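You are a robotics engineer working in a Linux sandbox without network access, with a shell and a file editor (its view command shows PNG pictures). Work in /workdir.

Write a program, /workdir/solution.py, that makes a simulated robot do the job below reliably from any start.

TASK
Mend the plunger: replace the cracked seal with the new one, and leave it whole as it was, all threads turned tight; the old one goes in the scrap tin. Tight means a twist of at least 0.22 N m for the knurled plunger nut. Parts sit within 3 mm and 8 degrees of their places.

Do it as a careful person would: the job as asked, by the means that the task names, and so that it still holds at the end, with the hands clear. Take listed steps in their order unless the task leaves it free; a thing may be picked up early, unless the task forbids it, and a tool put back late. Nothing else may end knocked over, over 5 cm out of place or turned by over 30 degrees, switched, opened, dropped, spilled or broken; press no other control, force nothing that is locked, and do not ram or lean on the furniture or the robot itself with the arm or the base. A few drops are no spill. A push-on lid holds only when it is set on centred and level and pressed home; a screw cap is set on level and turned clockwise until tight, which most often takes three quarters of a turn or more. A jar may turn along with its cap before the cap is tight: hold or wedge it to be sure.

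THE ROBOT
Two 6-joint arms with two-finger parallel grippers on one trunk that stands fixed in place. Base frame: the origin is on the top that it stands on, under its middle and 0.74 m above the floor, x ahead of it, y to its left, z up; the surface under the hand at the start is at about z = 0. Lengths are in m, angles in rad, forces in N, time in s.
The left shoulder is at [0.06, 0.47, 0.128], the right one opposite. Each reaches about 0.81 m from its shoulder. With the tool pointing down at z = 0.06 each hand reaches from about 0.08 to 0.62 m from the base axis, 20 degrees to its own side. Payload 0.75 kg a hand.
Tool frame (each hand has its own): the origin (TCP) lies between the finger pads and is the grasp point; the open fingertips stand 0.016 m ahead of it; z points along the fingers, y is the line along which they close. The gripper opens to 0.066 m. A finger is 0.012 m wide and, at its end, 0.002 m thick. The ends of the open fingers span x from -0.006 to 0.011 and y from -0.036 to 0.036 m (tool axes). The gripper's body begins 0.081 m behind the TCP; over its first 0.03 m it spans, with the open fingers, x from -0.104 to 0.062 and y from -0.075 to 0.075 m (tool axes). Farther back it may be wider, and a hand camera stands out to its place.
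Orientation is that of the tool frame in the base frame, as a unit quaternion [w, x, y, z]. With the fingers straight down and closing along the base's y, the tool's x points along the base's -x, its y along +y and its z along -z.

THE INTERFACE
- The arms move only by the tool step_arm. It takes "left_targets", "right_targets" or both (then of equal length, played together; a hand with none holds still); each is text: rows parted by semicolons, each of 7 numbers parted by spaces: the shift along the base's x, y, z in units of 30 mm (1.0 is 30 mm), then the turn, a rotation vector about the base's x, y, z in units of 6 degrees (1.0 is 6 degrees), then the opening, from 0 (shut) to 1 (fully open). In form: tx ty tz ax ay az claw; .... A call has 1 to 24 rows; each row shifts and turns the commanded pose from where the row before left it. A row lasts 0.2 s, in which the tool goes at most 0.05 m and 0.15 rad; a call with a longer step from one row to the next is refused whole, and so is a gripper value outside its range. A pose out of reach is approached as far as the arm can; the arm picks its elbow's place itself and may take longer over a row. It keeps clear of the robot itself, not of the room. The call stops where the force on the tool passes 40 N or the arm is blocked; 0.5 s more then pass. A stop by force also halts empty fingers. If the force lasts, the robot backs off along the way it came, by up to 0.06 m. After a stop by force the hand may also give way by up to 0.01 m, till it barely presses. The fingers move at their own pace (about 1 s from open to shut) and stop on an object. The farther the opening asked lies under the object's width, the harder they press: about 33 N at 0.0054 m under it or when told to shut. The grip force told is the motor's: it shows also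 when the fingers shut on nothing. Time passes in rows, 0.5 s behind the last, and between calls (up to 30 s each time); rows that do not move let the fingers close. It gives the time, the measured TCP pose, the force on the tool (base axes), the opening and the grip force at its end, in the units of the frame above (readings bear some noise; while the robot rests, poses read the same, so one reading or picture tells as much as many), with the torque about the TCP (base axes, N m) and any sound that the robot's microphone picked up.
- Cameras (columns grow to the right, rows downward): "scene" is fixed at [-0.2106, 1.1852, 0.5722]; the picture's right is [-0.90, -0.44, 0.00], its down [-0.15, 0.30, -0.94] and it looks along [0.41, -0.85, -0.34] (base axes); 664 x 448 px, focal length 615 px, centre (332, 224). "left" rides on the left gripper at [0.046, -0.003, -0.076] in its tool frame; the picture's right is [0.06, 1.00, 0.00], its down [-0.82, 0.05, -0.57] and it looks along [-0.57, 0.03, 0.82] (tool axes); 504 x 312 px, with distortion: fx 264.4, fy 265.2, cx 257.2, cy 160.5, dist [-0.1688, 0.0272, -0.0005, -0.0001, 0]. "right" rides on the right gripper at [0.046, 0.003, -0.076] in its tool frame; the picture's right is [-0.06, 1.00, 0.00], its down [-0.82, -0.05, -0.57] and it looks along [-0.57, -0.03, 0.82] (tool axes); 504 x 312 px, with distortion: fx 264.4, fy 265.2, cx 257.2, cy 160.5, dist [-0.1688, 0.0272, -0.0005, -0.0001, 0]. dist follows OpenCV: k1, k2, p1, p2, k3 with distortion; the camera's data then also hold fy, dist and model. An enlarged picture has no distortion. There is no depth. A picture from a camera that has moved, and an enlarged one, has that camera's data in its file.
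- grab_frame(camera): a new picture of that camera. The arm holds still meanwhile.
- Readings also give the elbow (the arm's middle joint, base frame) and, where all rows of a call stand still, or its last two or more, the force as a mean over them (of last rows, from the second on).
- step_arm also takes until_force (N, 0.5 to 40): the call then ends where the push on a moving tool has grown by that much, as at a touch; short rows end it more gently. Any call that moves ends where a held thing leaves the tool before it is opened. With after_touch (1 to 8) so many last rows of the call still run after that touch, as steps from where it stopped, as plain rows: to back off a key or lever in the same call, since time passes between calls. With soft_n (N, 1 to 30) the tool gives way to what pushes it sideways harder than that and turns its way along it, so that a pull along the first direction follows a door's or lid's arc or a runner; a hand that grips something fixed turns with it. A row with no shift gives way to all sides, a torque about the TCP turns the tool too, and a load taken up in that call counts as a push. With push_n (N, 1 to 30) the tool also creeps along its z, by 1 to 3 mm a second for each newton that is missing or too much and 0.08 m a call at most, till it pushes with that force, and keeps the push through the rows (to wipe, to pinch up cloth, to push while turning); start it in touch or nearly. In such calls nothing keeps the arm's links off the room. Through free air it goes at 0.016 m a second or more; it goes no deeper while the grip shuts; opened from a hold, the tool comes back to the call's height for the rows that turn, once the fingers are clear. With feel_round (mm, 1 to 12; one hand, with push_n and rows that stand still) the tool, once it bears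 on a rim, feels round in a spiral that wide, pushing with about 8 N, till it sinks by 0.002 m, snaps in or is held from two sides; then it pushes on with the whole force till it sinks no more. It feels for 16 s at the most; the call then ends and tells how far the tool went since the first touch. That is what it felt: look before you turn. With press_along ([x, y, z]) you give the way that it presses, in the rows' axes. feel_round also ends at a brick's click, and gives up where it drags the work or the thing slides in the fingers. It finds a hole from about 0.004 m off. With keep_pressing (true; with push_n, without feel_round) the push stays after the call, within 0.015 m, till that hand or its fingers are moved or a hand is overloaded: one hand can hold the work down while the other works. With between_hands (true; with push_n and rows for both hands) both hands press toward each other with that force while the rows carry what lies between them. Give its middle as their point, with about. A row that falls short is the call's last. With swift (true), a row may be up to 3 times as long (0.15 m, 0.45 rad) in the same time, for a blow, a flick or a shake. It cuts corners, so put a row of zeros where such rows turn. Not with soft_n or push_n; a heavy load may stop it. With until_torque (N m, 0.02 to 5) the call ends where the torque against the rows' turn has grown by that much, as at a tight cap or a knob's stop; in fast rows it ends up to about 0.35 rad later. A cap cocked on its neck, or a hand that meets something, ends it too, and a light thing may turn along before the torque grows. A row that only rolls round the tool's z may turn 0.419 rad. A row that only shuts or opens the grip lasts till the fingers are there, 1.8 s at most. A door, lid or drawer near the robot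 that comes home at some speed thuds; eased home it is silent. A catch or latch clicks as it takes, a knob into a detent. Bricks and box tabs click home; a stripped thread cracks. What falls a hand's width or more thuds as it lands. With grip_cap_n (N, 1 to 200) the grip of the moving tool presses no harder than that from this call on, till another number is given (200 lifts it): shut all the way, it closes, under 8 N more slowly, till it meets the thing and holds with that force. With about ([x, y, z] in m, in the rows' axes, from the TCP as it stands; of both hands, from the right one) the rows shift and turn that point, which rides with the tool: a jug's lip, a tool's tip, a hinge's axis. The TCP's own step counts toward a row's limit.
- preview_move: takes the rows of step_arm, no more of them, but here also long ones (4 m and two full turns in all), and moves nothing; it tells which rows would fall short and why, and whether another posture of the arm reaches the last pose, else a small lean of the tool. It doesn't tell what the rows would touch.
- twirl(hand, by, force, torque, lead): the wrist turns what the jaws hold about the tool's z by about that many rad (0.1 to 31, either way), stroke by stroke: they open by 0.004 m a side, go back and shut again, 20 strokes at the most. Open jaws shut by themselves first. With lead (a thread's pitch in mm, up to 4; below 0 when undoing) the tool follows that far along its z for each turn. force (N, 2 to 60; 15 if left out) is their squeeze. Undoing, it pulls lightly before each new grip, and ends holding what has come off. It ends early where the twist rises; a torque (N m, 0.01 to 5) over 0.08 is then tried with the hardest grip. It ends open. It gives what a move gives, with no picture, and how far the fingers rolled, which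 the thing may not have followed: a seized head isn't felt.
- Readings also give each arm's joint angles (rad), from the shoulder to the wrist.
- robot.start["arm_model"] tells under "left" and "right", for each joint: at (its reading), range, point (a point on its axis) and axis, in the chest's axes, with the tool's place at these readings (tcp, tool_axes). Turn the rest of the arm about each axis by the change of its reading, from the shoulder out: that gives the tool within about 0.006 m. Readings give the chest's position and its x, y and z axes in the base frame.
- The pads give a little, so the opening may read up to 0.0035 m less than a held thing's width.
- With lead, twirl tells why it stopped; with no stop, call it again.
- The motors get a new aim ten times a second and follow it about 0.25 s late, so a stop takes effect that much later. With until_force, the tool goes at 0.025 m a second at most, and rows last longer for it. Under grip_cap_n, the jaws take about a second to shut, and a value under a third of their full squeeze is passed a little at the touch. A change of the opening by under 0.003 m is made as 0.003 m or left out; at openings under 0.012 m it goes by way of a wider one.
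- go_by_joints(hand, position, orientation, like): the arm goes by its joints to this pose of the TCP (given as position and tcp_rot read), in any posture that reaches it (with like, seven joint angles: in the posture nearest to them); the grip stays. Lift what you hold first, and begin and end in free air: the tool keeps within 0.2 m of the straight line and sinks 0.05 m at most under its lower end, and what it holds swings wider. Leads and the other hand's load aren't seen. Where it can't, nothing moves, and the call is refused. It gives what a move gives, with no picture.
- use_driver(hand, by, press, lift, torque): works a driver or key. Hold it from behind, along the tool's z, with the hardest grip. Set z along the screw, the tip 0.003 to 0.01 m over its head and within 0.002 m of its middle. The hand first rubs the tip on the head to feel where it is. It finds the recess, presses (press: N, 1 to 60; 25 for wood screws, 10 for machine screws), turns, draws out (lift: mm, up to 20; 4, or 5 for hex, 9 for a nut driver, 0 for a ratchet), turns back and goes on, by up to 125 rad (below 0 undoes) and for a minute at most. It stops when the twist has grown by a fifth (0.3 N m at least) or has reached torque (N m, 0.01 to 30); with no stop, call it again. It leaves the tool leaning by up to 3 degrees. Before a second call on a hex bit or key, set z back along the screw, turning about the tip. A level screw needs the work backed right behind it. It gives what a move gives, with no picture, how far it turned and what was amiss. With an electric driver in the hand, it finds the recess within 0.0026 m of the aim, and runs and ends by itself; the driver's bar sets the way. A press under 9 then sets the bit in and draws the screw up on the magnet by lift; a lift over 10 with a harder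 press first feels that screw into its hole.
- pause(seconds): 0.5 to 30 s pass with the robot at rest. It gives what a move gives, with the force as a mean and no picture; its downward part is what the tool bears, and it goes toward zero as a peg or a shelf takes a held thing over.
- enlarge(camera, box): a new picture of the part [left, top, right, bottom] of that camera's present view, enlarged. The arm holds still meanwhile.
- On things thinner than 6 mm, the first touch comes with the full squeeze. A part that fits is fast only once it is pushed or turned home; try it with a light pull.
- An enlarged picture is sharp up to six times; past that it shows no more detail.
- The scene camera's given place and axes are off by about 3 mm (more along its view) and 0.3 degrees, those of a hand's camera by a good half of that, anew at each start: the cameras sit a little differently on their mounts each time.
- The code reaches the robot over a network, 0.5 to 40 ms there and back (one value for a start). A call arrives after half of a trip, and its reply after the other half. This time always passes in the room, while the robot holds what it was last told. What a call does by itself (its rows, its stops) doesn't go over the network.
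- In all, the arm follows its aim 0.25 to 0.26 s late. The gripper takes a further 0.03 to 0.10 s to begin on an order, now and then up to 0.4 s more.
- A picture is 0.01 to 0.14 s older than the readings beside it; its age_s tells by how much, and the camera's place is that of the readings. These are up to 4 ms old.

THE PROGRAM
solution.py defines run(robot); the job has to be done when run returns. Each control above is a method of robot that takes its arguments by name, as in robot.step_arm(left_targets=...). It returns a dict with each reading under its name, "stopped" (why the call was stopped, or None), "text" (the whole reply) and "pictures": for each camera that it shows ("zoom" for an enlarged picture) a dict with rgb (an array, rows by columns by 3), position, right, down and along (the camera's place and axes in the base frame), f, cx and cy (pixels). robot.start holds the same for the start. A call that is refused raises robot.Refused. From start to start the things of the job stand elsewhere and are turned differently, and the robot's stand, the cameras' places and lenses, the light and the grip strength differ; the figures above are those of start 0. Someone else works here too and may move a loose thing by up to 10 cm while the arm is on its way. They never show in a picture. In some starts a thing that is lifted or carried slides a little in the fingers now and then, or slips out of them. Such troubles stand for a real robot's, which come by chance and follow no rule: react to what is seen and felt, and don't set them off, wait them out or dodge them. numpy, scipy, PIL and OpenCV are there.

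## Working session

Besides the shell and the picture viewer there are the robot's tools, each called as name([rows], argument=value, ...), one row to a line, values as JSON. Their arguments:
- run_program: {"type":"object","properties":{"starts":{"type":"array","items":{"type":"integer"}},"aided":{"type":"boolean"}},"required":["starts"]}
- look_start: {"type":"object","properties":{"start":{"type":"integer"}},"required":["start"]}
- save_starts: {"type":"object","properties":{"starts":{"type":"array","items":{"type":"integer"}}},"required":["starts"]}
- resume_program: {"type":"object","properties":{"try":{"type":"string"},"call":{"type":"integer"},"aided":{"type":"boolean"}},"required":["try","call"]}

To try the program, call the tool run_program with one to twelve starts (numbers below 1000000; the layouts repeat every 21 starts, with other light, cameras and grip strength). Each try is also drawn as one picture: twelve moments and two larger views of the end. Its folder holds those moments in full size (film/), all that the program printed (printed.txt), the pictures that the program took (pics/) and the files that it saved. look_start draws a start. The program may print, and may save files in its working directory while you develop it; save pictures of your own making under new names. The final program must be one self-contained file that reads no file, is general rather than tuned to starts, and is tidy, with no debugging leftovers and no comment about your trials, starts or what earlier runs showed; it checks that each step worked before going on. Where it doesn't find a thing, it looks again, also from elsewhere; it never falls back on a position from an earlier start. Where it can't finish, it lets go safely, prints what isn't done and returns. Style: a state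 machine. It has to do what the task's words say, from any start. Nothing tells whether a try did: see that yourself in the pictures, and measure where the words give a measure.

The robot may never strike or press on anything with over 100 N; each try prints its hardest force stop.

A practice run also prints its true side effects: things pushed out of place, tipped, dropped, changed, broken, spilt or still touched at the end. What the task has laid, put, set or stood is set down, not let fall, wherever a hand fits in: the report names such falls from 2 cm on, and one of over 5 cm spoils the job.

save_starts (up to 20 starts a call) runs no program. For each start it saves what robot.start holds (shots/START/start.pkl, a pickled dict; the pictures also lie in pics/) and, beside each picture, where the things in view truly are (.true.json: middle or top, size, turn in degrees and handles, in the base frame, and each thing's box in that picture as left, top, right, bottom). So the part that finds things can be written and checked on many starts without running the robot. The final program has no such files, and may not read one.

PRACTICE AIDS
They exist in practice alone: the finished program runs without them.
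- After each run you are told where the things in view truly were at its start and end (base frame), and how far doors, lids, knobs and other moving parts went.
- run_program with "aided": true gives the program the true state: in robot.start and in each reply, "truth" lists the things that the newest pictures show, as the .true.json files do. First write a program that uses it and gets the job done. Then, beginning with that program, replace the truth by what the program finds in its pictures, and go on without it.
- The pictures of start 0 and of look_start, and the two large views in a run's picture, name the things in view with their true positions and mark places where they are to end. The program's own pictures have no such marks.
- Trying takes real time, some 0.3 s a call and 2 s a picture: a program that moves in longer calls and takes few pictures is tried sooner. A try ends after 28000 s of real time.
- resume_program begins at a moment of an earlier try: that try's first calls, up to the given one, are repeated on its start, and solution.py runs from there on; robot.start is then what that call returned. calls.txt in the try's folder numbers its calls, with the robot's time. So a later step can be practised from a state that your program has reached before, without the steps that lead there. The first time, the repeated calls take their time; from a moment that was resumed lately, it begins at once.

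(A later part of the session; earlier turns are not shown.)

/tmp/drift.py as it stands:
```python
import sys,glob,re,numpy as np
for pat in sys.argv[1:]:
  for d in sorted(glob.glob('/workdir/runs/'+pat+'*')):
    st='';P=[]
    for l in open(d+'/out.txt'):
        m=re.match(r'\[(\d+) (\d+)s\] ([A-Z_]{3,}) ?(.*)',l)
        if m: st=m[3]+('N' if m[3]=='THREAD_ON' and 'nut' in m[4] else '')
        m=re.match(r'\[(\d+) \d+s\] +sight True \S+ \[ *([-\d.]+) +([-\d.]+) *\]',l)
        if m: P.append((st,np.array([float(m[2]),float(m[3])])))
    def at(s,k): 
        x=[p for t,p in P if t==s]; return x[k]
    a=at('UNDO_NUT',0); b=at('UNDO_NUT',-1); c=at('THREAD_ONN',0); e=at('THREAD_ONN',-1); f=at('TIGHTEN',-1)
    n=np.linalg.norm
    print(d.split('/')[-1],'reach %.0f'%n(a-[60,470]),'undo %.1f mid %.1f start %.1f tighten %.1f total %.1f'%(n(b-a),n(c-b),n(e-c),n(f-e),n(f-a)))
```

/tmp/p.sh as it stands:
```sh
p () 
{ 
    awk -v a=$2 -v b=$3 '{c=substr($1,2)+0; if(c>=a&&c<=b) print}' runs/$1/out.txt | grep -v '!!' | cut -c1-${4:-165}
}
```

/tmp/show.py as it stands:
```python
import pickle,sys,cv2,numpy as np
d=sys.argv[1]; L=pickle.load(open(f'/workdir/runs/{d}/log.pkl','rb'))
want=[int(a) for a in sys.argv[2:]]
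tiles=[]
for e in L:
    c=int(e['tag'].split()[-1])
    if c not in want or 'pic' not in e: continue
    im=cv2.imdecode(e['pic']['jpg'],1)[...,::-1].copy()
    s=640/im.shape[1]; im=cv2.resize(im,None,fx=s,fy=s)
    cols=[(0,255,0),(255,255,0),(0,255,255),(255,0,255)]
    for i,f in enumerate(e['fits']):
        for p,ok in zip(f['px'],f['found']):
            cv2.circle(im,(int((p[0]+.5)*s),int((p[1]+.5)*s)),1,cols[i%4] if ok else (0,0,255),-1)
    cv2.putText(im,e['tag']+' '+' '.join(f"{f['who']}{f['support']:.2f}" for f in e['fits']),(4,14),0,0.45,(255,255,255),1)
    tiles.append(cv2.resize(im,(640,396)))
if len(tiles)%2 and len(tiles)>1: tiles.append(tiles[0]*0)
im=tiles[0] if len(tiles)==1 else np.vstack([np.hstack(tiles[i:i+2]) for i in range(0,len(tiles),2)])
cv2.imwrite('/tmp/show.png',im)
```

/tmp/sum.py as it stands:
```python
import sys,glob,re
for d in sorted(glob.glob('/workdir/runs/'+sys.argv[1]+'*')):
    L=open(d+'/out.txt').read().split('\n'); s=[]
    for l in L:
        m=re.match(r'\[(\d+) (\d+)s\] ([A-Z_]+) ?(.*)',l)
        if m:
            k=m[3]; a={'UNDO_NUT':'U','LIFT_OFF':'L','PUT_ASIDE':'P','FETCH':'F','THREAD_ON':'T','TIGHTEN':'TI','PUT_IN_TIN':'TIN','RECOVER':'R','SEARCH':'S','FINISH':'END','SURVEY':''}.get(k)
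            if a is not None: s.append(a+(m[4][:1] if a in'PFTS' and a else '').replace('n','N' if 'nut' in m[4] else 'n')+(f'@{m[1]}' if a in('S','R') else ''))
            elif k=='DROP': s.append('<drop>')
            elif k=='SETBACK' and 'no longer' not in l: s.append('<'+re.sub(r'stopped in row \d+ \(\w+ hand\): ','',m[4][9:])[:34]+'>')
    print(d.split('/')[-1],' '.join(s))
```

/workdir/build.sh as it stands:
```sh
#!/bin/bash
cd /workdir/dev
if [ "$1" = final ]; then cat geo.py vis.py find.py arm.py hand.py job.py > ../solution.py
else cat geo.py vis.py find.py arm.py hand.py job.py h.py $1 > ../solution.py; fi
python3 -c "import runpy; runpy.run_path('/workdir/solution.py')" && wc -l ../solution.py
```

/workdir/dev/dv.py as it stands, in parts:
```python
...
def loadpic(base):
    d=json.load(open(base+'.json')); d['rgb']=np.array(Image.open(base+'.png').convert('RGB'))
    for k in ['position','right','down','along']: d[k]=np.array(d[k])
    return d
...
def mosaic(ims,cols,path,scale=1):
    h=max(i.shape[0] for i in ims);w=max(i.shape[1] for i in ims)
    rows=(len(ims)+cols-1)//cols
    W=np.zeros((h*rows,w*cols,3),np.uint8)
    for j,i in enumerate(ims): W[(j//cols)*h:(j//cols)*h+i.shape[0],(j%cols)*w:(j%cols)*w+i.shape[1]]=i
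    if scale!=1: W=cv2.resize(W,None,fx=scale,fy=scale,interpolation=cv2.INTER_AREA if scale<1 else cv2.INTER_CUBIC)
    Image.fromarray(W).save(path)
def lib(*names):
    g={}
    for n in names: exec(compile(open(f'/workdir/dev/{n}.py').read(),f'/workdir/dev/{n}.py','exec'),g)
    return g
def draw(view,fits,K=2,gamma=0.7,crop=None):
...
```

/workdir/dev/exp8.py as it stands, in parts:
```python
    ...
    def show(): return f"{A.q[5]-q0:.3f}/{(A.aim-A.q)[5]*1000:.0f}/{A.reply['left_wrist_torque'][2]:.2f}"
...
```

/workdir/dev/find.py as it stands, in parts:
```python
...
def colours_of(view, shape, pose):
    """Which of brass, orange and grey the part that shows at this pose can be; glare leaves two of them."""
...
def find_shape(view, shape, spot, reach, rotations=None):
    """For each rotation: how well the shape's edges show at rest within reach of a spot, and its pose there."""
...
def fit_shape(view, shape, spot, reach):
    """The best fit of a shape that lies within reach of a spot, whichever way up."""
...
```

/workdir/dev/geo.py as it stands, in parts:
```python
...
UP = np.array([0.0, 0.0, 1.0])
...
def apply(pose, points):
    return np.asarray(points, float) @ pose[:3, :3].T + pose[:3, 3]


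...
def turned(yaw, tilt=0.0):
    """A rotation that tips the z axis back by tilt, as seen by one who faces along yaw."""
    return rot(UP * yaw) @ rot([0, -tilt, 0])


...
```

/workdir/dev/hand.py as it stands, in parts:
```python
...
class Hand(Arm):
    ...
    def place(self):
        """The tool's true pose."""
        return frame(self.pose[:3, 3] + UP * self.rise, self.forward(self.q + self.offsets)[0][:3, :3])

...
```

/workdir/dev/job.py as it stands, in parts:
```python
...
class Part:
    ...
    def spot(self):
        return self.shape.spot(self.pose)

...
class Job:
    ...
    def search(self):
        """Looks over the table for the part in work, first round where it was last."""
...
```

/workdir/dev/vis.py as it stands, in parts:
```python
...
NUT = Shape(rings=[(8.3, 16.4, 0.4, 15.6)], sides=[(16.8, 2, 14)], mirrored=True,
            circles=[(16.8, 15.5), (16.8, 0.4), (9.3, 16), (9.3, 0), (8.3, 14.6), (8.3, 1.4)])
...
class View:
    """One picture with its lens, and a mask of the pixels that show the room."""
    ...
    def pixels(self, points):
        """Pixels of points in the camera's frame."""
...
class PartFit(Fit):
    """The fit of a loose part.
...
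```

View /tmp/show.png

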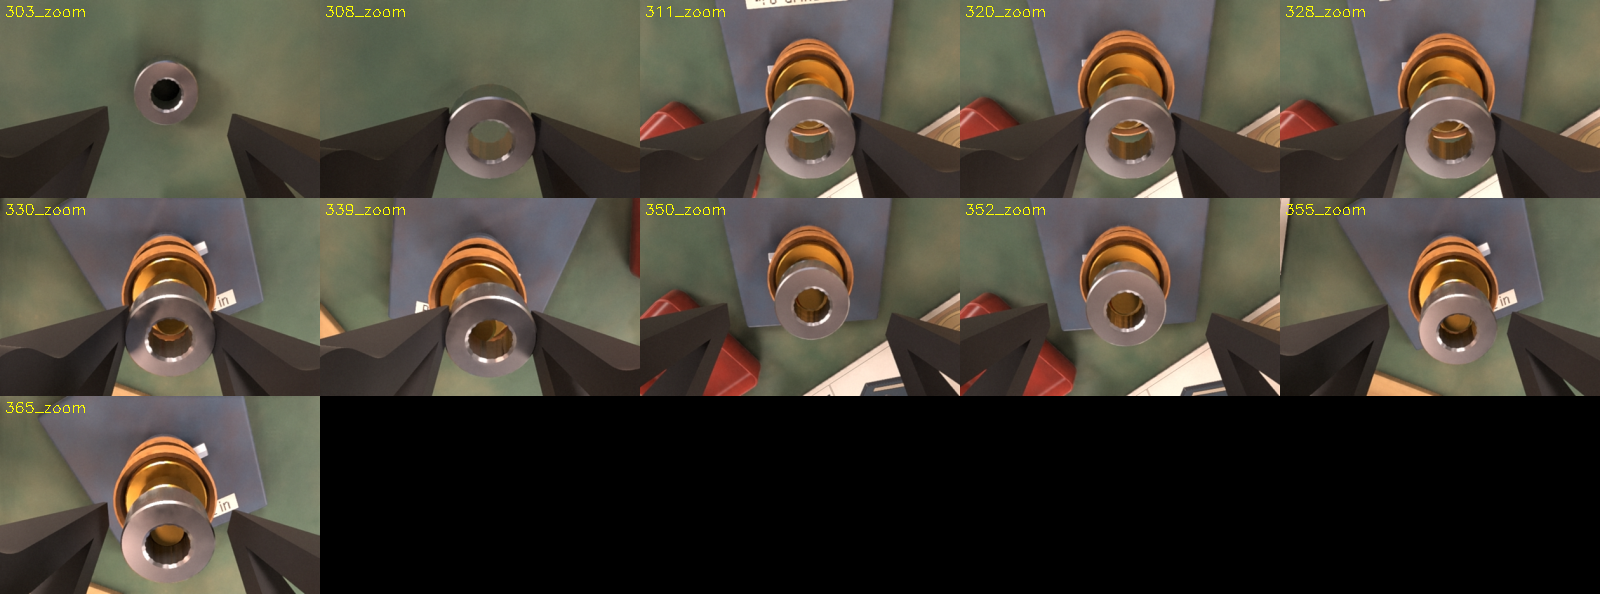

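View /tmp/show2.png

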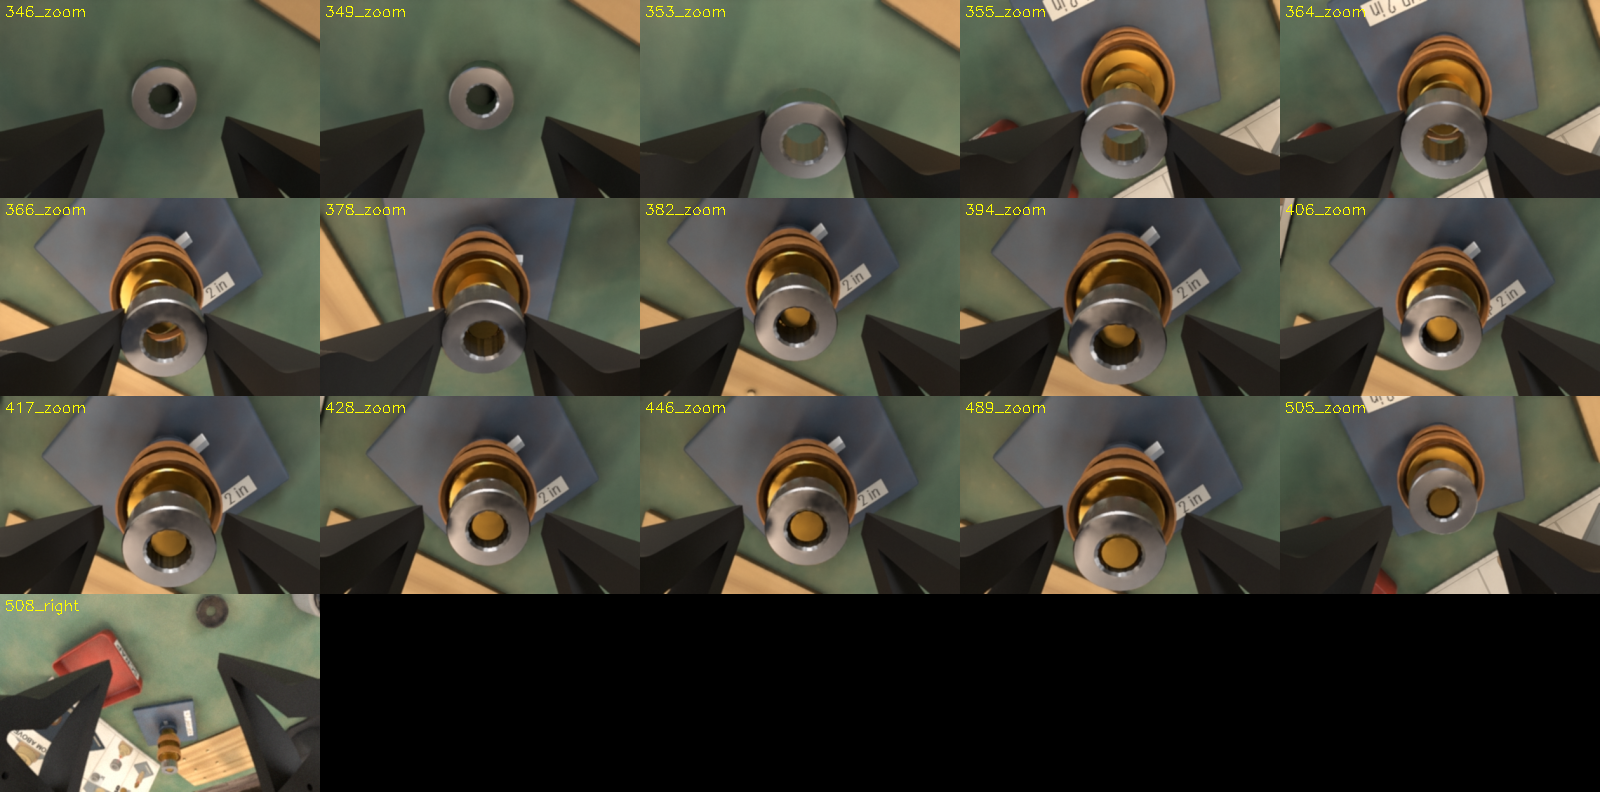

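```bash
cd /workdir; ./build.sh
```

```text
1879 ../solution.py
```

run_program(starts=[296975,398570,250440], aided=true)

```text
start 296975: the program ran to its end; ended at 593 s after 495 calls; force stops 0; side effects: none; picture: runs/027_start296975/film.png
truly, at the start (base frame, m): plunger stand middle [0.383, 0.099, 0.065], turned -71.0 degrees; seal middle [0.406, 0.372, 0.017], turned 20.0 degrees; brass spacer middle [0.383, 0.099, 0.073], turned -71.0 degrees; seal middle [0.383, 0.099, 0.094], turned -71.0 degrees; brass follower middle [0.383, 0.099, 0.102], turned -71.0 degrees; knurled plunger nut middle [0.383, 0.099, 0.123], turned -71.0 degrees; cracked seal middle [0.383, 0.099, 0.064], turned -71.0 degrees; scrap tin top [0.4, -0.089, 0.004], turned -108.0 degrees; scrap tin middle [0.4, -0.089, 0.018], turned -108.0 degrees; plunger parts board middle [0.335, 0.397, 0.008], turned -90.0 degrees; plunger leaflet middle [0.613, 0.12, 0.133], turned -90.0 degrees
truly, at the end (base frame, m): plunger stand middle [0.383, 0.099, 0.065], turned -71.0 degrees; seal middle [0.382, 0.099, 0.064], turned 47.0 degrees; brass spacer middle [0.383, 0.098, 0.073], turned -83.0 degrees; seal middle [0.382, 0.099, 0.094], turned -71.0 degrees; brass follower middle [0.382, 0.098, 0.102], turned -88.0 degrees; knurled plunger nut middle [0.383, 0.099, 0.123], turned -5.0 degrees; cracked seal middle [0.4, -0.088, 0.012], turned -55.0 degrees; scrap tin top [0.4, -0.089, 0.004], turned -108.0 degrees; plunger parts board middle [0.335, 0.397, 0.008], turned -90.0 degrees; brown shorts middle [0.311, -0.482, 0.032], its own corners (two of the hem, then the upper outer ends) [[0.268, -0.443, 0.001], [0.288, -0.55, 0.001], [0.316, -0.561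, 0.023], [0.225, -0.45, 0.001]], the middle of its top edge [0.324, -0.562, 0.051], 21% lying open; scrap tin middle [0.4, -0.089, 0.018], turned -108.0 degrees
Setback in put_aside: stopped in row 6 (left hand): the held thing left the tool; the commanded pose is now the measured one
Setback in thread_on: the nut is upside down
Done: the new seal is in, the nut is tight and the cracked seal lies in the tin.
cpu 41 looks 86

start 398570: the program ran to its end; ended at 562 s after 520 calls; force stops 0; side effects: none; picture: runs/027_start398570/film.png
truly, at the start (base frame, m): plunger stand middle [0.389, 0.151, 0.065], turned -128.0 degrees; seal middle [0.337, 0.481, 0.017], turned -147.0 degrees; brass spacer middle [0.389, 0.151, 0.073], turned -128.0 degrees; seal middle [0.389, 0.151, 0.094], turned -128.0 degrees; brass follower middle [0.389, 0.151, 0.102], turned -128.0 degrees; knurled plunger nut middle [0.389, 0.151, 0.123], turned -128.0 degrees; cracked seal middle [0.389, 0.151, 0.064], turned -128.0 degrees; scrap tin top [0.384, -0.037, 0.004], turned -94.0 degrees; scrap tin middle [0.384, -0.037, 0.018], turned -94.0 degrees; plunger parts board middle [0.333, 0.44, 0.008], turned -90.0 degrees; plunger leaflet middle [0.619, 0.168, 0.133], turned -90.0 degrees
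truly, at the end (base frame, m): plunger stand middle [0.389, 0.151, 0.065], turned -128.0 degrees; seal middle [0.39, 0.151, 0.064], turned -120.0 degrees; brass spacer middle [0.389, 0.151, 0.073], turned -143.0 degrees; seal middle [0.389, 0.151, 0.094], turned -144.0 degrees; brass follower middle [0.389, 0.151, 0.102], turned -138.0 degrees; knurled plunger nut middle [0.389, 0.151, 0.123], turned 69.0 degrees; cracked seal middle [0.385, -0.037, 0.012], turned -101.0 degrees; scrap tin top [0.384, -0.037, 0.004], turned -94.0 degrees; plunger parts board middle [0.333, 0.44, 0.008], turned -90.0 degrees; brown shorts middle [0.311, -0.432, 0.032], its own corners (two of the hem, then the upper outer ends) [[0.268, -0.393, 0.001], [0.288, -0.5, 0.001], [0.316, -0.511, 0.023], [0.225, -0.4, 0.001]], the middle of its top edge [0.325, -0.512, 0.051], 21% lying open; scrap tin middle [0.384, -0.037, 0.018], turned -94.0 degrees; plunger leaflet middle [0.619, 0.168, 0.133], turned -90.0 degrees
Done: the new seal is in, the nut is tight and the cracked seal lies in the tin.
cpu 35 looks 85

start 250440: the program ran to its end; ended at 507 s after 445 calls; force stops 1, the hardest at 46 N; side effects: none; picture: runs/027_start250440/film.png
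truly, at the start (base frame, m): plunger stand middle [0.399, 0.144, 0.065], turned -107.0 degrees; seal middle [0.383, 0.35, 0.017], turned 178.0 degrees; brass spacer middle [0.399, 0.144, 0.073], turned -107.0 degrees; seal middle [0.399, 0.144, 0.094], turned -107.0 degrees; brass follower middle [0.399, 0.144, 0.102], turned -107.0 degrees; knurled plunger nut middle [0.399, 0.144, 0.123], turned -107.0 degrees; cracked seal middle [0.399, 0.144, 0.064], turned -107.0 degrees; scrap tin top [0.424, -0.061, 0.004], turned -98.0 degrees; scrap tin middle [0.424, -0.061, 0.018], turned -98.0 degrees; plunger parts board middle [0.333, 0.39, 0.008], turned -90.0 degrees; plunger leaflet middle [0.621, 0.097, 0.133], turned -90.0 degrees
truly, at the end (base frame, m): plunger stand middle [0.399, 0.144, 0.065], turned -107.0 degrees; seal middle [0.4, 0.144, 0.064], turned -162.0 degrees; brass spacer middle [0.4, 0.144, 0.073], turned -139.0 degrees; seal middle [0.399, 0.144, 0.094], turned -139.0 degrees; brass follower middle [0.399, 0.144, 0.102], turned -120.0 degrees; knurled plunger nut middle [0.399, 0.144, 0.123], turned 76.0 degrees; cracked seal middle [0.422, -0.063, 0.012], turned -89.0 degrees; scrap tin top [0.424, -0.061, 0.004], turned -98.0 degrees; plunger parts board middle [0.333, 0.39, 0.008], turned -90.0 degrees; brown shorts middle [0.311, -0.482, 0.032], its own corners (two of the hem, then the upper outer ends) [[0.268, -0.443, 0.001], [0.288, -0.55, 0.001], [0.316, -0.561, 0.023], [0.225, -0.45, 0.001]], the middle of its top edge [0.325, -0.562, 0.051], 21% lying open; scrap tin middle [0.424, -0.061, 0.018], turned -98.0 degrees
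Setback in undo_nut: stopped in row 2 (left hand): the force on the tool passed its limit at 46 N (the readings are from after the stop); the commanded pose is now the measured one
Done: the new seal is in, the nut is tight and the cracked seal lies in the tin.
cpu 32 looks 72
```

```bash
cd /workdir; python3 /tmp/sum.py 027; grep -n "!!" runs/027*/out.txt | cut -c1-170; c=$(grep "passed its limit" runs/027_start250440/out.txt | head -1 | sed -E 's/^\[([0-9]+).*/\1/'); echo $c; . /tmp/p.sh; p 027_start250440 $((c-16)) $((c+10)) 170; awk -v c=$c '{n=substr($1,2)+0} n>=c-12 && n<=c+2' runs/027_start250440/moves.txt | cut -c1-190
```

```text
027_start250440  Sn@5 U <the force on the tool passed its l> R@23 U PN L Pf L Pu L Ps L Pc Fn Tn Fs Ts Fu Tu Ff Tf FN TN TI Fc TIN END
027_start296975  Sn@5 U PN <the held thing left the tool; the > R@81 SN@87 L Pf L Pu L Ps L Pc Fn Tn Fs Ts Fu Tu Ff Tf FN TN <the nut is upside down')> R@283 PN FN PN FN PN FN TN TI Fc TIN END
027_start398570  Sn@5 U PN L Pf L Pu L Ps L Pc Fn Tn Fs Ts Fu Tu Ff Tf Pf Ff Tf FN TN TI Fc TIN END
runs/027_start250440/out.txt:17:[23 35s]   !! ['stopped in row 2 (left hand): the force on the tool passed its limit at 46 N (the readings are from after the stop); the c
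runs/027_start296975/out.txt:58:[81 116s]   !! ['stopped in row 6 (left hand): the held thing left the tool; the commanded pose is now the measured one']
23
[7 11s]    candidates new seal ['[383.2 337.5  -3.4]'] seal[383, 350, 17] seal[399, 144, 94] d seal[399, 144, 64]
[8 11s]    identify new seal True [383.2 337.5  -3.4] [378.8 338.6   5.1] t0/146 m0.95
[10 19s]    locate new seal True [382.7 349.7   6.7] t0/2 m0.79 seal[383, 350, 17] seal[399, 144, 94] d seal[399, 144, 64]
[10 19s] UNDO_NUT new seal
[12 23s]    sight False s0.60/414 [397.2 133. ] rise -2.5 [-3.3  0.6 -0.2]  stand[399, 144, 65]
[14 25s]    sight_tin False s0.94/124 [3.7 2.5] [412.7 -63.6] ap tin[424, -61, 18]
[14 25s]    find_stand left [389.7 136.2] s0.94/124 [-3.3  0.7 -0.2] 0.1  stand[399, 144, 65]
[16 28s]    sight True s0.66/391 [396.2 144.7] rise -0.5 [-3.1  1.8 -0.2]  stand[399, 144, 65]
[19 30s]    sight True s0.68/392 [396.9 145.4] rise -1.3 [-3.6  1.3 -0.2]  stand[399, 144, 65]
[19 30s]    on_rod nut True [  0.9  -0.6 114.3] s0.72/120
[23 35s] SETBACK Setback('stopped in row 2 (left hand): the force on the tool passed its limit at 46 N (the readings are from after the stop); the commanded pose is now t
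[23 35s] RECOVER nut
[31 47s]    sight True s0.82/384 [397.6 144.8] rise -2.2 [-3.2  1.  -0.2]  stand[399, 144, 65]
[31 47s]    on_rod nut True [ -0.3   0.2 115.9] s0.73/146
[31 47s] UNDO_NUT nut
[33 48s]    sight True s0.82/389 [397.1 145.1] rise -1.7 [-3.3  0.9 -0.2]  stand[399, 144, 65]
[11 23s] follow l rows 10 [396.1 131.8 164.7] q[0.76, 0.42, 0.0, 1.2, 0.06, 1.52, -0.03] F[-12.5  13.2  -6.5] gap 66.0 trim[ 1.9  6.5  5.2  0.4  1.3 -2. ]
[13 25s] follow l rows 8 [265.7 266.8 218.8] q[0.74, -0.24, 0.0, 1.86, 0.06, 1.51, -0.05] F[ 8.3 -8.4  6. ] gap 66.0 trim[ -0.6  13.7 -17.1   0.4  12.8  -2. ]
[15 28s] follow l rows 8 [389.6 129.4 161.7] q[0.78, 0.4, 0.0, 1.23, 0.06, 1.5, -0.01] F[-12.5  11.6  -5.5] gap 66.0 trim[ 7.4 10.6  6.2 -1.2 -3.9 11.5]
[17 29s] grip l rows 1 [389.7 129.2 161.7] q[0.78, 0.4, 0.0, 1.23, 0.06, 1.5, -0.0] F[-0.7  1.9  1. ] gap 50.1 trim[-2.   1.8 10.3 -1.2 -0.2  1.5]
[18 30s] roll l rows 7 [390.3 128.6 161.3] q[0.78, 0.4, 0.0, 1.23, 0.05, 1.49, -2.79] F[-2.   0.8  0.8] gap 50.1 trim[-2.   1.8 10.3 -1.2 -0.2  1.5]
[20 32s] follow l rows 3 [391.4 136.8 149.9] q[0.76, 0.35, 0.0, 1.36, 0.08, 1.36, -2.83] F[  8.5 -16.1  17.4] gap 48.9 trim[-2.   1.8 10.3 -1.2 -0.2  1.5]
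[21 33s] follow l rows 2 [391.5 137.2 149.4] q[0.76, 0.35, 0.0, 1.36, 0.08, 1.36, -2.84] F[-14.4  -3.   28.4] gap 47.7 trim[-16.3  43.6   9.7 -14.7  11.9   4.6]
[22 34s] follow l rows 2 [391.7 137.3 149.3] q[0.76, 0.35, 0.0, 1.36, 0.08, 1.37, -2.84] F[-17.9  -4.2  33. ] gap 47.1 trim[-26.3  53.6  13.7 -24.7  16.6   4.6]
[23 35s] follow l rows 2 [391.2 136.3 150.2] q[0.76, 0.35, 0.0, 1.35, 0.08, 1.37, -2.84] F[-1.2  0.8 -0.7] gap 49.8 trim[-26.3  53.6  19.7 -24.7  16.6  11.1]
[25 37s] grip l rows 1 [391.1 136.2 150.5] q[0.76, 0.35, 0.0, 1.35, 0.08, 1.37, -2.84] F[-3.3  1.7 -1.2] gap 65.7 trim[-26.3  53.6  19.7 -24.7  16.6  11.1]
```

```bash
cd /workdir; awk '/THREAD_ON nut/{f=1} /TIGHTEN/{f=0} f' runs/027_start398570/out.txt | cut -c1-200 | head -60; python3 /tmp/drift.py 027
```

```text
[374 399s] THREAD_ON nut
[376 401s]    hold True [ 1.1  0.2 17.1] p0.3 s0.89/133 gap 0.0332
[376 401s]    sight True s0.83/334 [386.8 150.9] rise -2.6 [-2.3  0.8 -0.2] foot [ -3.1   0.9 143.4]  stand[389, 151, 65] er nut[386, 152, 151]t1/-79.0
[382 406s]    settle [-1.4  0.5  0.3] -> [0.1 0.1 0.7] 5
[383 406s]    hold True [ 1.1  0.2 17.6] p-2.5 s0.95/132 gap 0.0332
[383 406s]    sight True s0.82/311 [387.2 150.8] rise -2.8 [-2.3  0.8 -0.2] foot [  0.   -0.2 132.8]  stand[389, 151, 65] er nut[389, 151, 141]t1/-78.0
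[384 408s]    roll 2.8 T 0.0 [387.7 150.2 152. ]
[385 408s]    hold True [ 1.   0.2 17.7] p-2.4 s0.95/132 gap 0.0332
[385 408s]    sight True s0.78/327 [386.5 149.8] rise -2.4 [-2.2  0.9 -0.2] foot [  1.2  -0.9 134.7]  stand[389, 151, 65] er nut[390, 150, 142]t1/83.0
[388 411s]    settle [-1.   0.3 -2.7] -> [ 0.  -0.2  1. ] 3
[390 416s]    roll -2.79 T 0.05 [387.4 150.1 143.8]
[392 417s]    hold True [ 0.9  0.2 18.2] p-4.1 s0.93/132 gap 0.0332
[392 417s]    sight True s0.72/311 [386.9 149.3] rise -2.8 [-2.1  0.9 -0.2] foot [  0.7  -0.1 125.1]  stand[389, 151, 65] er nut[389, 151, 133]
[392 417s]    start_nut True [  0.7  -0.1 125.1]
[392 417s]    release nut [387.3 149.3 124.8] t2/153 lead [ -2.6  24.1  21.8   8.8 -16.5  -3.6]
027_start250440 reach 468 undo 1.7 mid 0.7 start 1.2 tighten 1.3 total 1.5
027_start296975 reach 493 undo 0.8 mid 0.8 start 0.4 tighten 0.3 total 0.8
027_start398570 reach 458 undo 1.3 mid 1.2 start 1.6 tighten 1.7 total 0.2
```

```bash
cd /workdir; head -8 runs/027_start250440/out.txt | cut -c1-170; python3 /tmp/show.py 027_start250440 3 12 14 16 19 31
```

```text
[0 0s] SURVEY None
[3 3s]    sight_tin False s0.93/72 [1.1 4.8] None ap tin[424, -61, 18]
[3 3s]    find_stand left [397.2 133. ] s0.93/72 [-3.3  0.6 -0.2] -2.5  stand[399, 144, 65]
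[5 7s]    sight_tin True s0.92/132 [1.2 1.5] [412.7 -63.6] ap tin[424, -61, 18]
[5 7s]    find_tin [412.7 -63.6] ap tin[424, -61, 18]
[5 7s] SEARCH new seal
[7 11s]    candidates new seal ['[383.2 337.5  -3.4]'] seal[383, 350, 17] seal[399, 144, 94] d seal[399, 144, 64]
[8 11s]    identify new seal True [383.2 337.5  -3.4] [378.8 338.6   5.1] t0/146 m0.95
```

View /tmp/show.png

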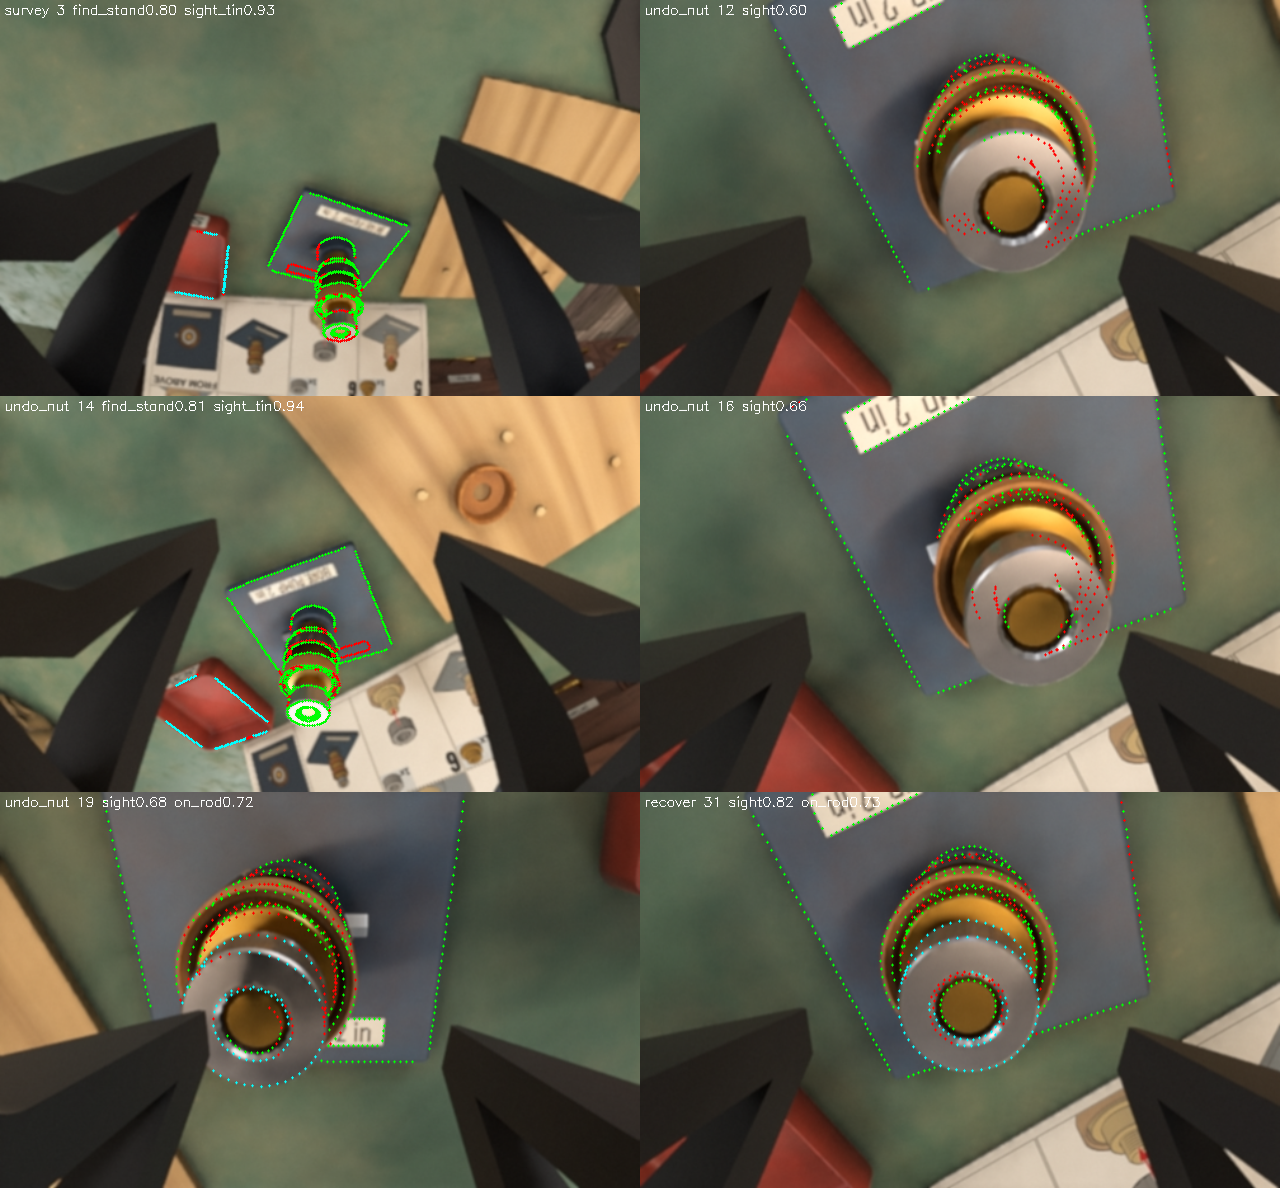

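```bash
cd /workdir; python3 - <<'E'
import glob,re,numpy as np
M=[]
for f in glob.glob('runs/02[0-7]*/out.txt'):
    for l in open(f):
        m=re.search(r'settle \[(.*?)\] -> \[(.*?)\] (\d+)',l)
        if m: M.append((np.array(m[1].split(),float),np.array(m[2].split(),float),f,l[:12]))
a=np.array([np.linalg.norm(m[0]) for m in M]); b=np.array([np.linalg.norm(m[1]) for m in M])
print(len(a),np.percentile(a,[50,90,99,99.7,100]),np.percentile(b,[50,90,99,99.7,100]))
for i in np.argsort(-a)[:14]: print(M[i][0],M[i][1],M[i][2][5:-8],M[i][3])
E
cat runs/026_start296975/pics/356_zoom.json; echo; cat dev/x.py | head -50
```

```text
1712 [ 2.41039416  4.73909273  6.98899365  7.82543139 12.17333151] [0.93808315 1.54240042 2.69110762 3.5823609  4.4362146 ]
[ 1.3 -0.3 12.1] [ 0.5 -0.1 -2.5] 022_start111 [479 550s]  
[-0.9  2.1 -8.2] [0.5 0.7 0.4] 022_start107 [267 330s]  
[-2.1  3.6 -7.2] [-0.8  0.2  0.5] 022_start107 [220 282s]  
[-1.8  1.8 -7.7] [-0.6 -0.6  0.2] 024_start186 [315 354s]  
[ 1.2  2.  -7.5] [0.7 0.5 0. ] 023_start140 [316 368s]  
[-1.7  1.9 -7.4] [0.6 0.1 0.7] 022_start109 [267 316s]  
[-0.3  1.8 -7.6] [0.4 0.5 0.2] 024_start144 [275 327s]  
[-1.2  2.  -7.2] [ 0.   0.2 -0.1] 023_start144 [210 270s]  
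[-2.7  1.3 -6.9] [-0.2 -0.6  0.5] 023_start146 [207 282s]  
[-2.2  1.6 -6.7] [-0.  -1.2  0.5] 020_start0 [280 426s]  
[-0.3  0.5  7.2] [-0.1 -0.3  1. ] 022_start105 [189 248s]  
[-1.2 -0.3  7.1] [-0.2  0.   1.1] 024_start165 [215 268s]  
[-0.5  0.8  7.1] [-0.1 -0.4 -0.8] 023_start144 [390 429s]  
[-1.7  3.3 -6.1] [-0.2  0.4  1.2] 023_start144 [355 397s]  
{"position": [0.2075, 0.203, 0.1556], "right": [-0.6074, 0.7943, -0.0078], "down": [0.7495, 0.5763, 0.3259], "along": [0.2633, 0.1921, -0.9454], "f": 371.9, "cx": 256.0, "cy": 262.7, "age_s": 0.026}
import pickle
np.set_printoptions(precision=1,suppress=True,linewidth=200)
LOG=[];MOV=[]
def truth(r,name,k=0):
    T=[t for t in r['truth'] if t['name']==name and 'centre' in t]
    return T[k] if len(T)>k else None
def tell(r,*names):
    return ' '.join(f"{t['name'][-8:]}{t['centre']} y{t['yaw']} t{t['tilt']}" for t in r['truth'] if t['name'] in names and 'centre' in t)
def extra(r): return [l for l in r['text'].split('\n') if not l.startswith(('left_','right','chest','time','left joints'))]
class Hand(Arm):
    def __init__(self,robot,hand):
        super().__init__(robot,hand)
        v=View(robot.start['pictures'][hand])
        self.mount=Fit(v,finger_edges(self.gap),inv(v.pose)@self.pose,[.003,.003,.003,.002,.002,.002],12).pose
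        self.E=np.eye(3); self.dp=np.zeros(3)
    def send(self,aims,**k):
        was=self.q; r=super().send(aims,**k); MOV.append(dict(aim=self.aim,q=self.q,was=was,trim=self.trim,pose=self.pose,F=r[self.name+'_contact_force'],gap=self.gap,t=r['time_s'])); return r
    def true(self): return frame(self.pose[:3,3]+self.dp,self.E@self.pose[:3,:3])
    def read(self,T): return frame(T[:3,3]-self.dp,self.E.T@T[:3,:3])
    def look(self,tag,box=None):
        r=self.robot.enlarge(camera=self.name,box=box) if box else self.robot.grab_frame(camera=self.name)
        p=r['pictures']['zoom' if box else self.name]; self.last=r
        v=View(p)
        for sd in (-1,1): v.cover(apply(self.mount,finger_hull(self.gap,sd)),2*v.focal[0]/264)
        LOG.append(dict(tag=tag,pic=p,pose=self.pose,gap=self.gap,mount=self.mount,E=self.E,dp=self.dp,truth=r.get('truth')))
        return v
    def sight(self,v,shape,W,reach=0):
        P=self.mount@inv(self.true())@W; k=v.focal[0]/264
        if reach: P=slide(v,shape,P,reach*k)
        f=Fit(v,shape,P,[.01,.01,.01,.06,.06,.06] if reach else [.003,.003,.003,.01,.01,.01],(8 if reach else 4)*k,pivot=(0,0,.1))
        if reach: f=Fit(v,shape,f.pose,[.01,.01,.01,.06,.06,.06],3*k,pivot=(0,0,.1))
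        T=W@inv(f.pose)@self.mount
        self.E=T[:3,:3]@self.pose[:3,:3].T; self.dp=T[:3,3]-self.pose[:3,3]
        print('  sight dp',self.dp*1000,'E',rotvec(self.E)/DEG,round(f.support,2),f.count)
    def to(self,p,yaw=0,fine=True,pace=.03,**k):
        g=self.read(frame(p,fingers_down(yaw))); self.move(g,pace,**k); s=f'{self.miss(g)[:3]*1000}'
        if fine:
            t=self.reply['time_s']; ok=self.settle(g); s+=f' -> {self.miss(g)[:3]*1000} {self.miss(g)[3:]/DEG} {ok} {round((self.reply["time_s"]-t)/.75)}'
        print('  to',np.array(p)*1000,s,self.reply['stopped'] or '')
def scene(robot,tag,P,half=0.06):
    v=View(robot.start['pictures']['scene']); Q=apply(inv(v.pose),np.array([P])); u=v.pixels(Q)[0]; h=half/Q[0,2]*v.focal[0]
    r=robot.enlarge(camera='scene',box=[int(u[0]-h),int(u[1]-h),int(u[0]+h),int(u[1]+h)]); LOG.append(dict(tag=tag,pic=r['pictures']['zoom'],truth=r.get('truth'))); return r
def stack(n):
    s=STAND
    for sh,z in [(SEAL,.056),(SPACER,.06),(SEAL,.086),(FOLLOWER,.09),(NUT,.115)][:n]: s=s.plus(sh,z)
    return s
BOX=[100,0,410,192]
def run(robot):
    try: main(robot)
    finally: pickle.dump(LOG,open('log.pkl','wb')); pickle.dump(MOV,open('mov.pkl','wb'))
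```

```bash
cd /workdir; cat dev/dv.py | head -44; ls /tmp/*.py; ls keep
```

```text
import numpy as np, cv2, json, pickle
from PIL import Image
from scipy.spatial.transform import Rotation as Rot
np.set_printoptions(precision=2,suppress=True,linewidth=200)
def loadpic(base):
    d=json.load(open(base+'.json')); d['rgb']=np.array(Image.open(base+'.png').convert('RGB'))
    for k in ['position','right','down','along']: d[k]=np.array(d[k])
    return d
def proj(d,P):
    R=np.stack([d['right'],d['down'],d['along']],1)
    Q=(np.atleast_2d(P)-d['position'])@R
    return Q[:,:2]/Q[:,2:]*[d['f'],d.get('fy',d['f'])]+[d['cx'],d['cy']]
def mosaic(ims,cols,path,scale=1):
    h=max(i.shape[0] for i in ims);w=max(i.shape[1] for i in ims)
    rows=(len(ims)+cols-1)//cols
    W=np.zeros((h*rows,w*cols,3),np.uint8)
    for j,i in enumerate(ims): W[(j//cols)*h:(j//cols)*h+i.shape[0],(j%cols)*w:(j%cols)*w+i.shape[1]]=i
    if scale!=1: W=cv2.resize(W,None,fx=scale,fy=scale,interpolation=cv2.INTER_AREA if scale<1 else cv2.INTER_CUBIC)
    Image.fromarray(W).save(path)
def lib(*names):
    g={}
    for n in names: exec(compile(open(f'/workdir/dev/{n}.py').read(),f'/workdir/dev/{n}.py','exec'),g)
    return g
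def draw(view,fits,K=2,gamma=0.7,crop=None):
    im=(255*(view.rgb/255.)**gamma).astype(np.uint8).copy()
    im[view.free==0]=im[view.free==0]//2+np.array([0,0,60],np.uint8)
    im=cv2.resize(im,None,fx=K,fy=K,interpolation=cv2.INTER_CUBIC)
    for f in fits:
        if not hasattr(f,'marks'): continue
        for p,ok in zip(f.marks[0],f.found):
            q=(p+0.5)*K-0.5
            cv2.circle(im,(int(round(q[0]*16)),int(round(q[1]*16))),16,(0,255,0) if ok else (255,0,0),-1,cv2.LINE_AA,4)
    if crop: im=im[crop[1]*K:crop[3]*K,crop[0]*K:crop[2]*K]
    return im
def toolpose(r,h='left'):
    w=r[h+'_tcp_rot']; T=np.eye(4); T[:3,:3]=Rot.from_quat([*w[1:],w[0]]).as_matrix(); T[:3,3]=r[h+'_position']; return T
def rebuild(G,e):
    p=dict(e['pic']); p['rgb']=cv2.imdecode(p.pop('jpg'),1)
    v=G['View'](p); v.eye=e['place']@G['inv'](e['mount'])
    for s in (-1,1): v.cover(G['apply'](e['mount'],G['finger_hull'](e['gap'],s)),0.008*v.focal[0])
    if e['load']:
        sh={'nut':'NUT','spacer':'SPACER','follower':'FOLLOWER'}.get(e['load'],'SEAL')
        v.cover(G['apply'](e['mount']@e['hold'],G[sh].hull()),0.01*v.focal[0])
    return v
/tmp/c1.py
/tmp/col.py
/tmp/det.py
/tmp/dirs.py
/tmp/drift.py
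/tmp/e1.py
/tmp/e2.py
/tmp/e3.py
/tmp/e4.py
/tmp/e5.py
/tmp/e6.py
/tmp/e7.py
/tmp/ev.py
/tmp/evw.py
/tmp/f.py
/tmp/f2.py
/tmp/g.py
/tmp/hue.py
/tmp/hue2.py
/tmp/k.py
/tmp/k1.py
/tmp/l.py
/tmp/ls.py
/tmp/mk.py
/tmp/off.py
/tmp/off2.py
/tmp/off3.py
/tmp/ref.py
/tmp/ref2.py
/tmp/ref3.py
/tmp/ref4.py
/tmp/ref5.py
/tmp/ref6.py
/tmp/ref7.py
/tmp/riv.py
/tmp/sheet.py
/tmp/show.py
/tmp/sol_prev.py
/tmp/sum.py
/tmp/t.py
/tmp/t1.py
/tmp/t2.py
/tmp/t3.py
/tmp/vw.py
sol_018.py
sol_022_final.py
sol_023_final.py
sol_025_final.py
```

```bash
cd /workdir/dev; cat > /tmp/edge.py <<'E'
import sys; sys.path.insert(0,'/workdir/dev')
from dv import *
G=lib('geo','vis','find','arm','hand','job'); globals().update({k:v for k,v in G.items() if not k.startswith('__')})
d='/workdir/runs/026_start296975/pics/'
def V(n):
    p=loadpic(d+f'{n}_zoom'); return View(p)
def ground(v,px,z):
    r=v.eye[:3,:3]@np.r_[(np.array(px)-v.centre)/v.focal,1]; return v.eye[:3,3]+r*(z-v.eye[2,3])/r[2]
ims=[]
for idn,cs in ((353,[356]),(370,[374,376]),(387,[390]),(399,[401,403]),(414,[417,419]),(431,[434,436])):
    v=V(idn); f=fit_shape(v,NUT,np.array([.258,.222,0]),.03)
    print(idn,round(f.merit,2),NUT.spot(f.place)*1000,f.place[:3,2]); ims.append(draw(v,[f],1))
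    pose=f.place
    for c in cs:
        v=V(c); turns=[0,-.15,.15,-.3,.3]
        ms=find_shape(v,NUT,NUT.spot(pose),.018,[turned(t)@pose[:3,:3] for t in turns])
        fs=[PartFit(v,NUT,p) for p in [pose]+[p for _,p in ms]]
        e=max(fs,key=lambda f:f.evidence); o=fit_shape(v,NUT,NUT.spot(pose),.04)
        print('  ',c,'exp',[(round(f.merit,2),f.count,round(f.support,2)) for f in fs],NUT.spot(e.place)*1000,e.place[:3,2],'| other',round(o.merit,2),round(o.evidence,2),round(e.evidence,2),NUT.spot(o.place)*1000,o.place[:3,2],colours_of(v,NUT,e.place))
        u=v.pixels(apply(e.pose,UP*.008)).astype(int); ims.append(draw(v,[e],3,crop=(u[0]-80,u[1]-52,u[0]+80,u[1]+52)))
        if e.merit>.45: pose=e.place
mosaic([cv2.resize(i,(400,260)) for i in ims],4,'/tmp/show.png')
E
python3 /tmp/edge.py
```

```text
353 0.12 [237.73 210.93  -0.68] [-0.99  0.05 -0.1 ]
   356 exp [(np.float64(0.0), 125, 0.0), (np.float64(0.0), 110, 0.33), (np.float64(0.0), 112, 0.14), (np.float64(0.0), 107, 0.13), (np.float64(0.0), 118, 0.25), (np.float64(0.0), 98, 0.1)] [226.07 216.67  -1.86] [-0.99  0.08 -0.1 ] | other 0.05 -1.52 -1.73 [259.2  186.08  -1.17] [ 0.33 -0.93  0.15] {'grey'}
370 0.34 [225.96 228.17  14.76] [-0.05 -0.36  0.93]
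   374 exp [(np.float64(0.0), 163, 0.03), (np.float64(0.03), 162, 0.31), (np.float64(0.07), 162, 0.33), (np.float64(0.01), 161, 0.22), (np.float64(0.08), 162, 0.33), (np.float64(0.02), 162, 0.24)] [206.29 213.01   9.31] [-0.11 -0.38  0.92] | other 0.02 -1.36 -2.64 [238.71 262.01  12.72] [-0.02 -0.98 -0.19] {'grey'}
   376 exp [(np.float64(0.0), 162, 0.02), (np.float64(0.03), 162, 0.33), (np.float64(0.1), 161, 0.38), (np.float64(0.08), 162, 0.36), (np.float64(0.1), 161, 0.39), (np.float64(0.0), 154, 0.1)] [209.95 209.12  11.  ] [-0.21 -0.28  0.94] | other 0.2 -0.96 -2.44 [205.36 261.1   13.38] [ 0.09 -0.98 -0.16] {'grey'}
387 0.0 [229.66 255.52  -0.45] [-0.05 -0.94  0.35]
   390 exp [(np.float64(0.01), 113, 0.15), (np.float64(0.1), 117, 0.28), (np.float64(0.07), 119, 0.2), (np.float64(0.13), 117, 0.28), (np.float64(0.07), 123, 0.26), (np.float64(0.08), 116, 0.28)] [215.59 269.99  -2.23] [ 0.08 -0.96  0.26] | other 0.07 -1.43 -1.57 [221.37 264.19  -0.76] [-0.02 -0.98 -0.19] {'grey'}
399 0.0 [246.85 246.2    0.31] [ 0.09 -0.99  0.14]
   401 exp [(np.float64(0.0), 80, 0.05), (np.float64(0.02), 107, 0.15), (np.float64(0.02), 99, 0.48), (np.float64(0.03), 89, 0.44), (np.float64(0.0), 128, 0.05), (np.float64(0.0), 127, 0.06)] [228.97 264.56  -0.01] [ 0.1  -0.99 -0.11] | other 0.11 -1.5 -1.46 [221.85 268.65   1.43] [-0.49 -0.87  0.06] {'grey'}
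   403 exp [(np.float64(0.0), 91, 0.02), (np.float64(0.01), 110, 0.18), (np.float64(0.07), 105, 0.49), (np.float64(0.06), 105, 0.48), (np.float64(0.02), 108, 0.31), (np.float64(0.0), 136, 0.07)] [227.61 263.94   1.69] [ 0.07 -0.99 -0.13] | other 0.15 -1.08 -1.44 [217.52 258.5   13.9 ] [ 0.02 -0.97 -0.23] {'grey'}
414 0.0 [228.77 255.66  -0.61] [-0.05 -0.94  0.35]
   417 exp [(np.float64(0.01), 121, 0.15), (np.float64(0.06), 119, 0.21), (np.float64(0.1), 122, 0.23), (np.float64(0.06), 124, 0.25), (np.float64(0.03), 145, 0.25), (np.float64(0.07), 126, 0.21)] [225.35 271.72  -2.54] [-0.44 -0.82  0.35] | other 0.06 -1.36 -1.59 [222.32 259.94  11.45] [-0.09 -0.97 -0.21] {'grey'}
   419 exp [(np.float64(0.01), 121, 0.12), (np.float64(0.09), 117, 0.31), (np.float64(0.08), 116, 0.3), (np.float64(0.07), 122, 0.23), (np.float64(0.04), 117, 0.24), (np.float64(0.04), 123, 0.24)] [227.2 270.2  -1.3] [-0.42 -0.85  0.32] | other 0.06 -1.45 -1.75 [225.34 264.27  -1.24] [-0.1  -0.97 -0.21] {'grey'}
431 0.01 [230.33 255.56  -1.11] [-0.05 -0.94  0.34]
   434 exp [(np.float64(0.01), 116, 0.11), (np.float64(0.1), 119, 0.29), (np.float64(0.05), 125, 0.22), (np.float64(0.05), 117, 0.23), (np.float64(0.07), 120, 0.27), (np.float64(0.04), 124, 0.27)] [217.72 270.06  -0.68] [ 0.03 -0.96  0.28] | other 0.07 -1.34 -1.78 [222.72 259.54  13.31] [-0.03 -0.98 -0.19] {'grey'}
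   436 exp [(np.float64(0.01), 123, 0.11), (np.float64(0.09), 115, 0.3), (np.float64(0.08), 114, 0.29), (np.float64(0.09), 119, 0.25), (np.float64(0.1), 134, 0.29), (np.float64(0.08), 112, 0.27)] [227.   270.13  -2.12] [-0.41 -0.84  0.35] | other 0.07 -1.36 -1.66 [225.26 262.66   2.95] [-0.02 -0.98 -0.21] {'grey'}
```

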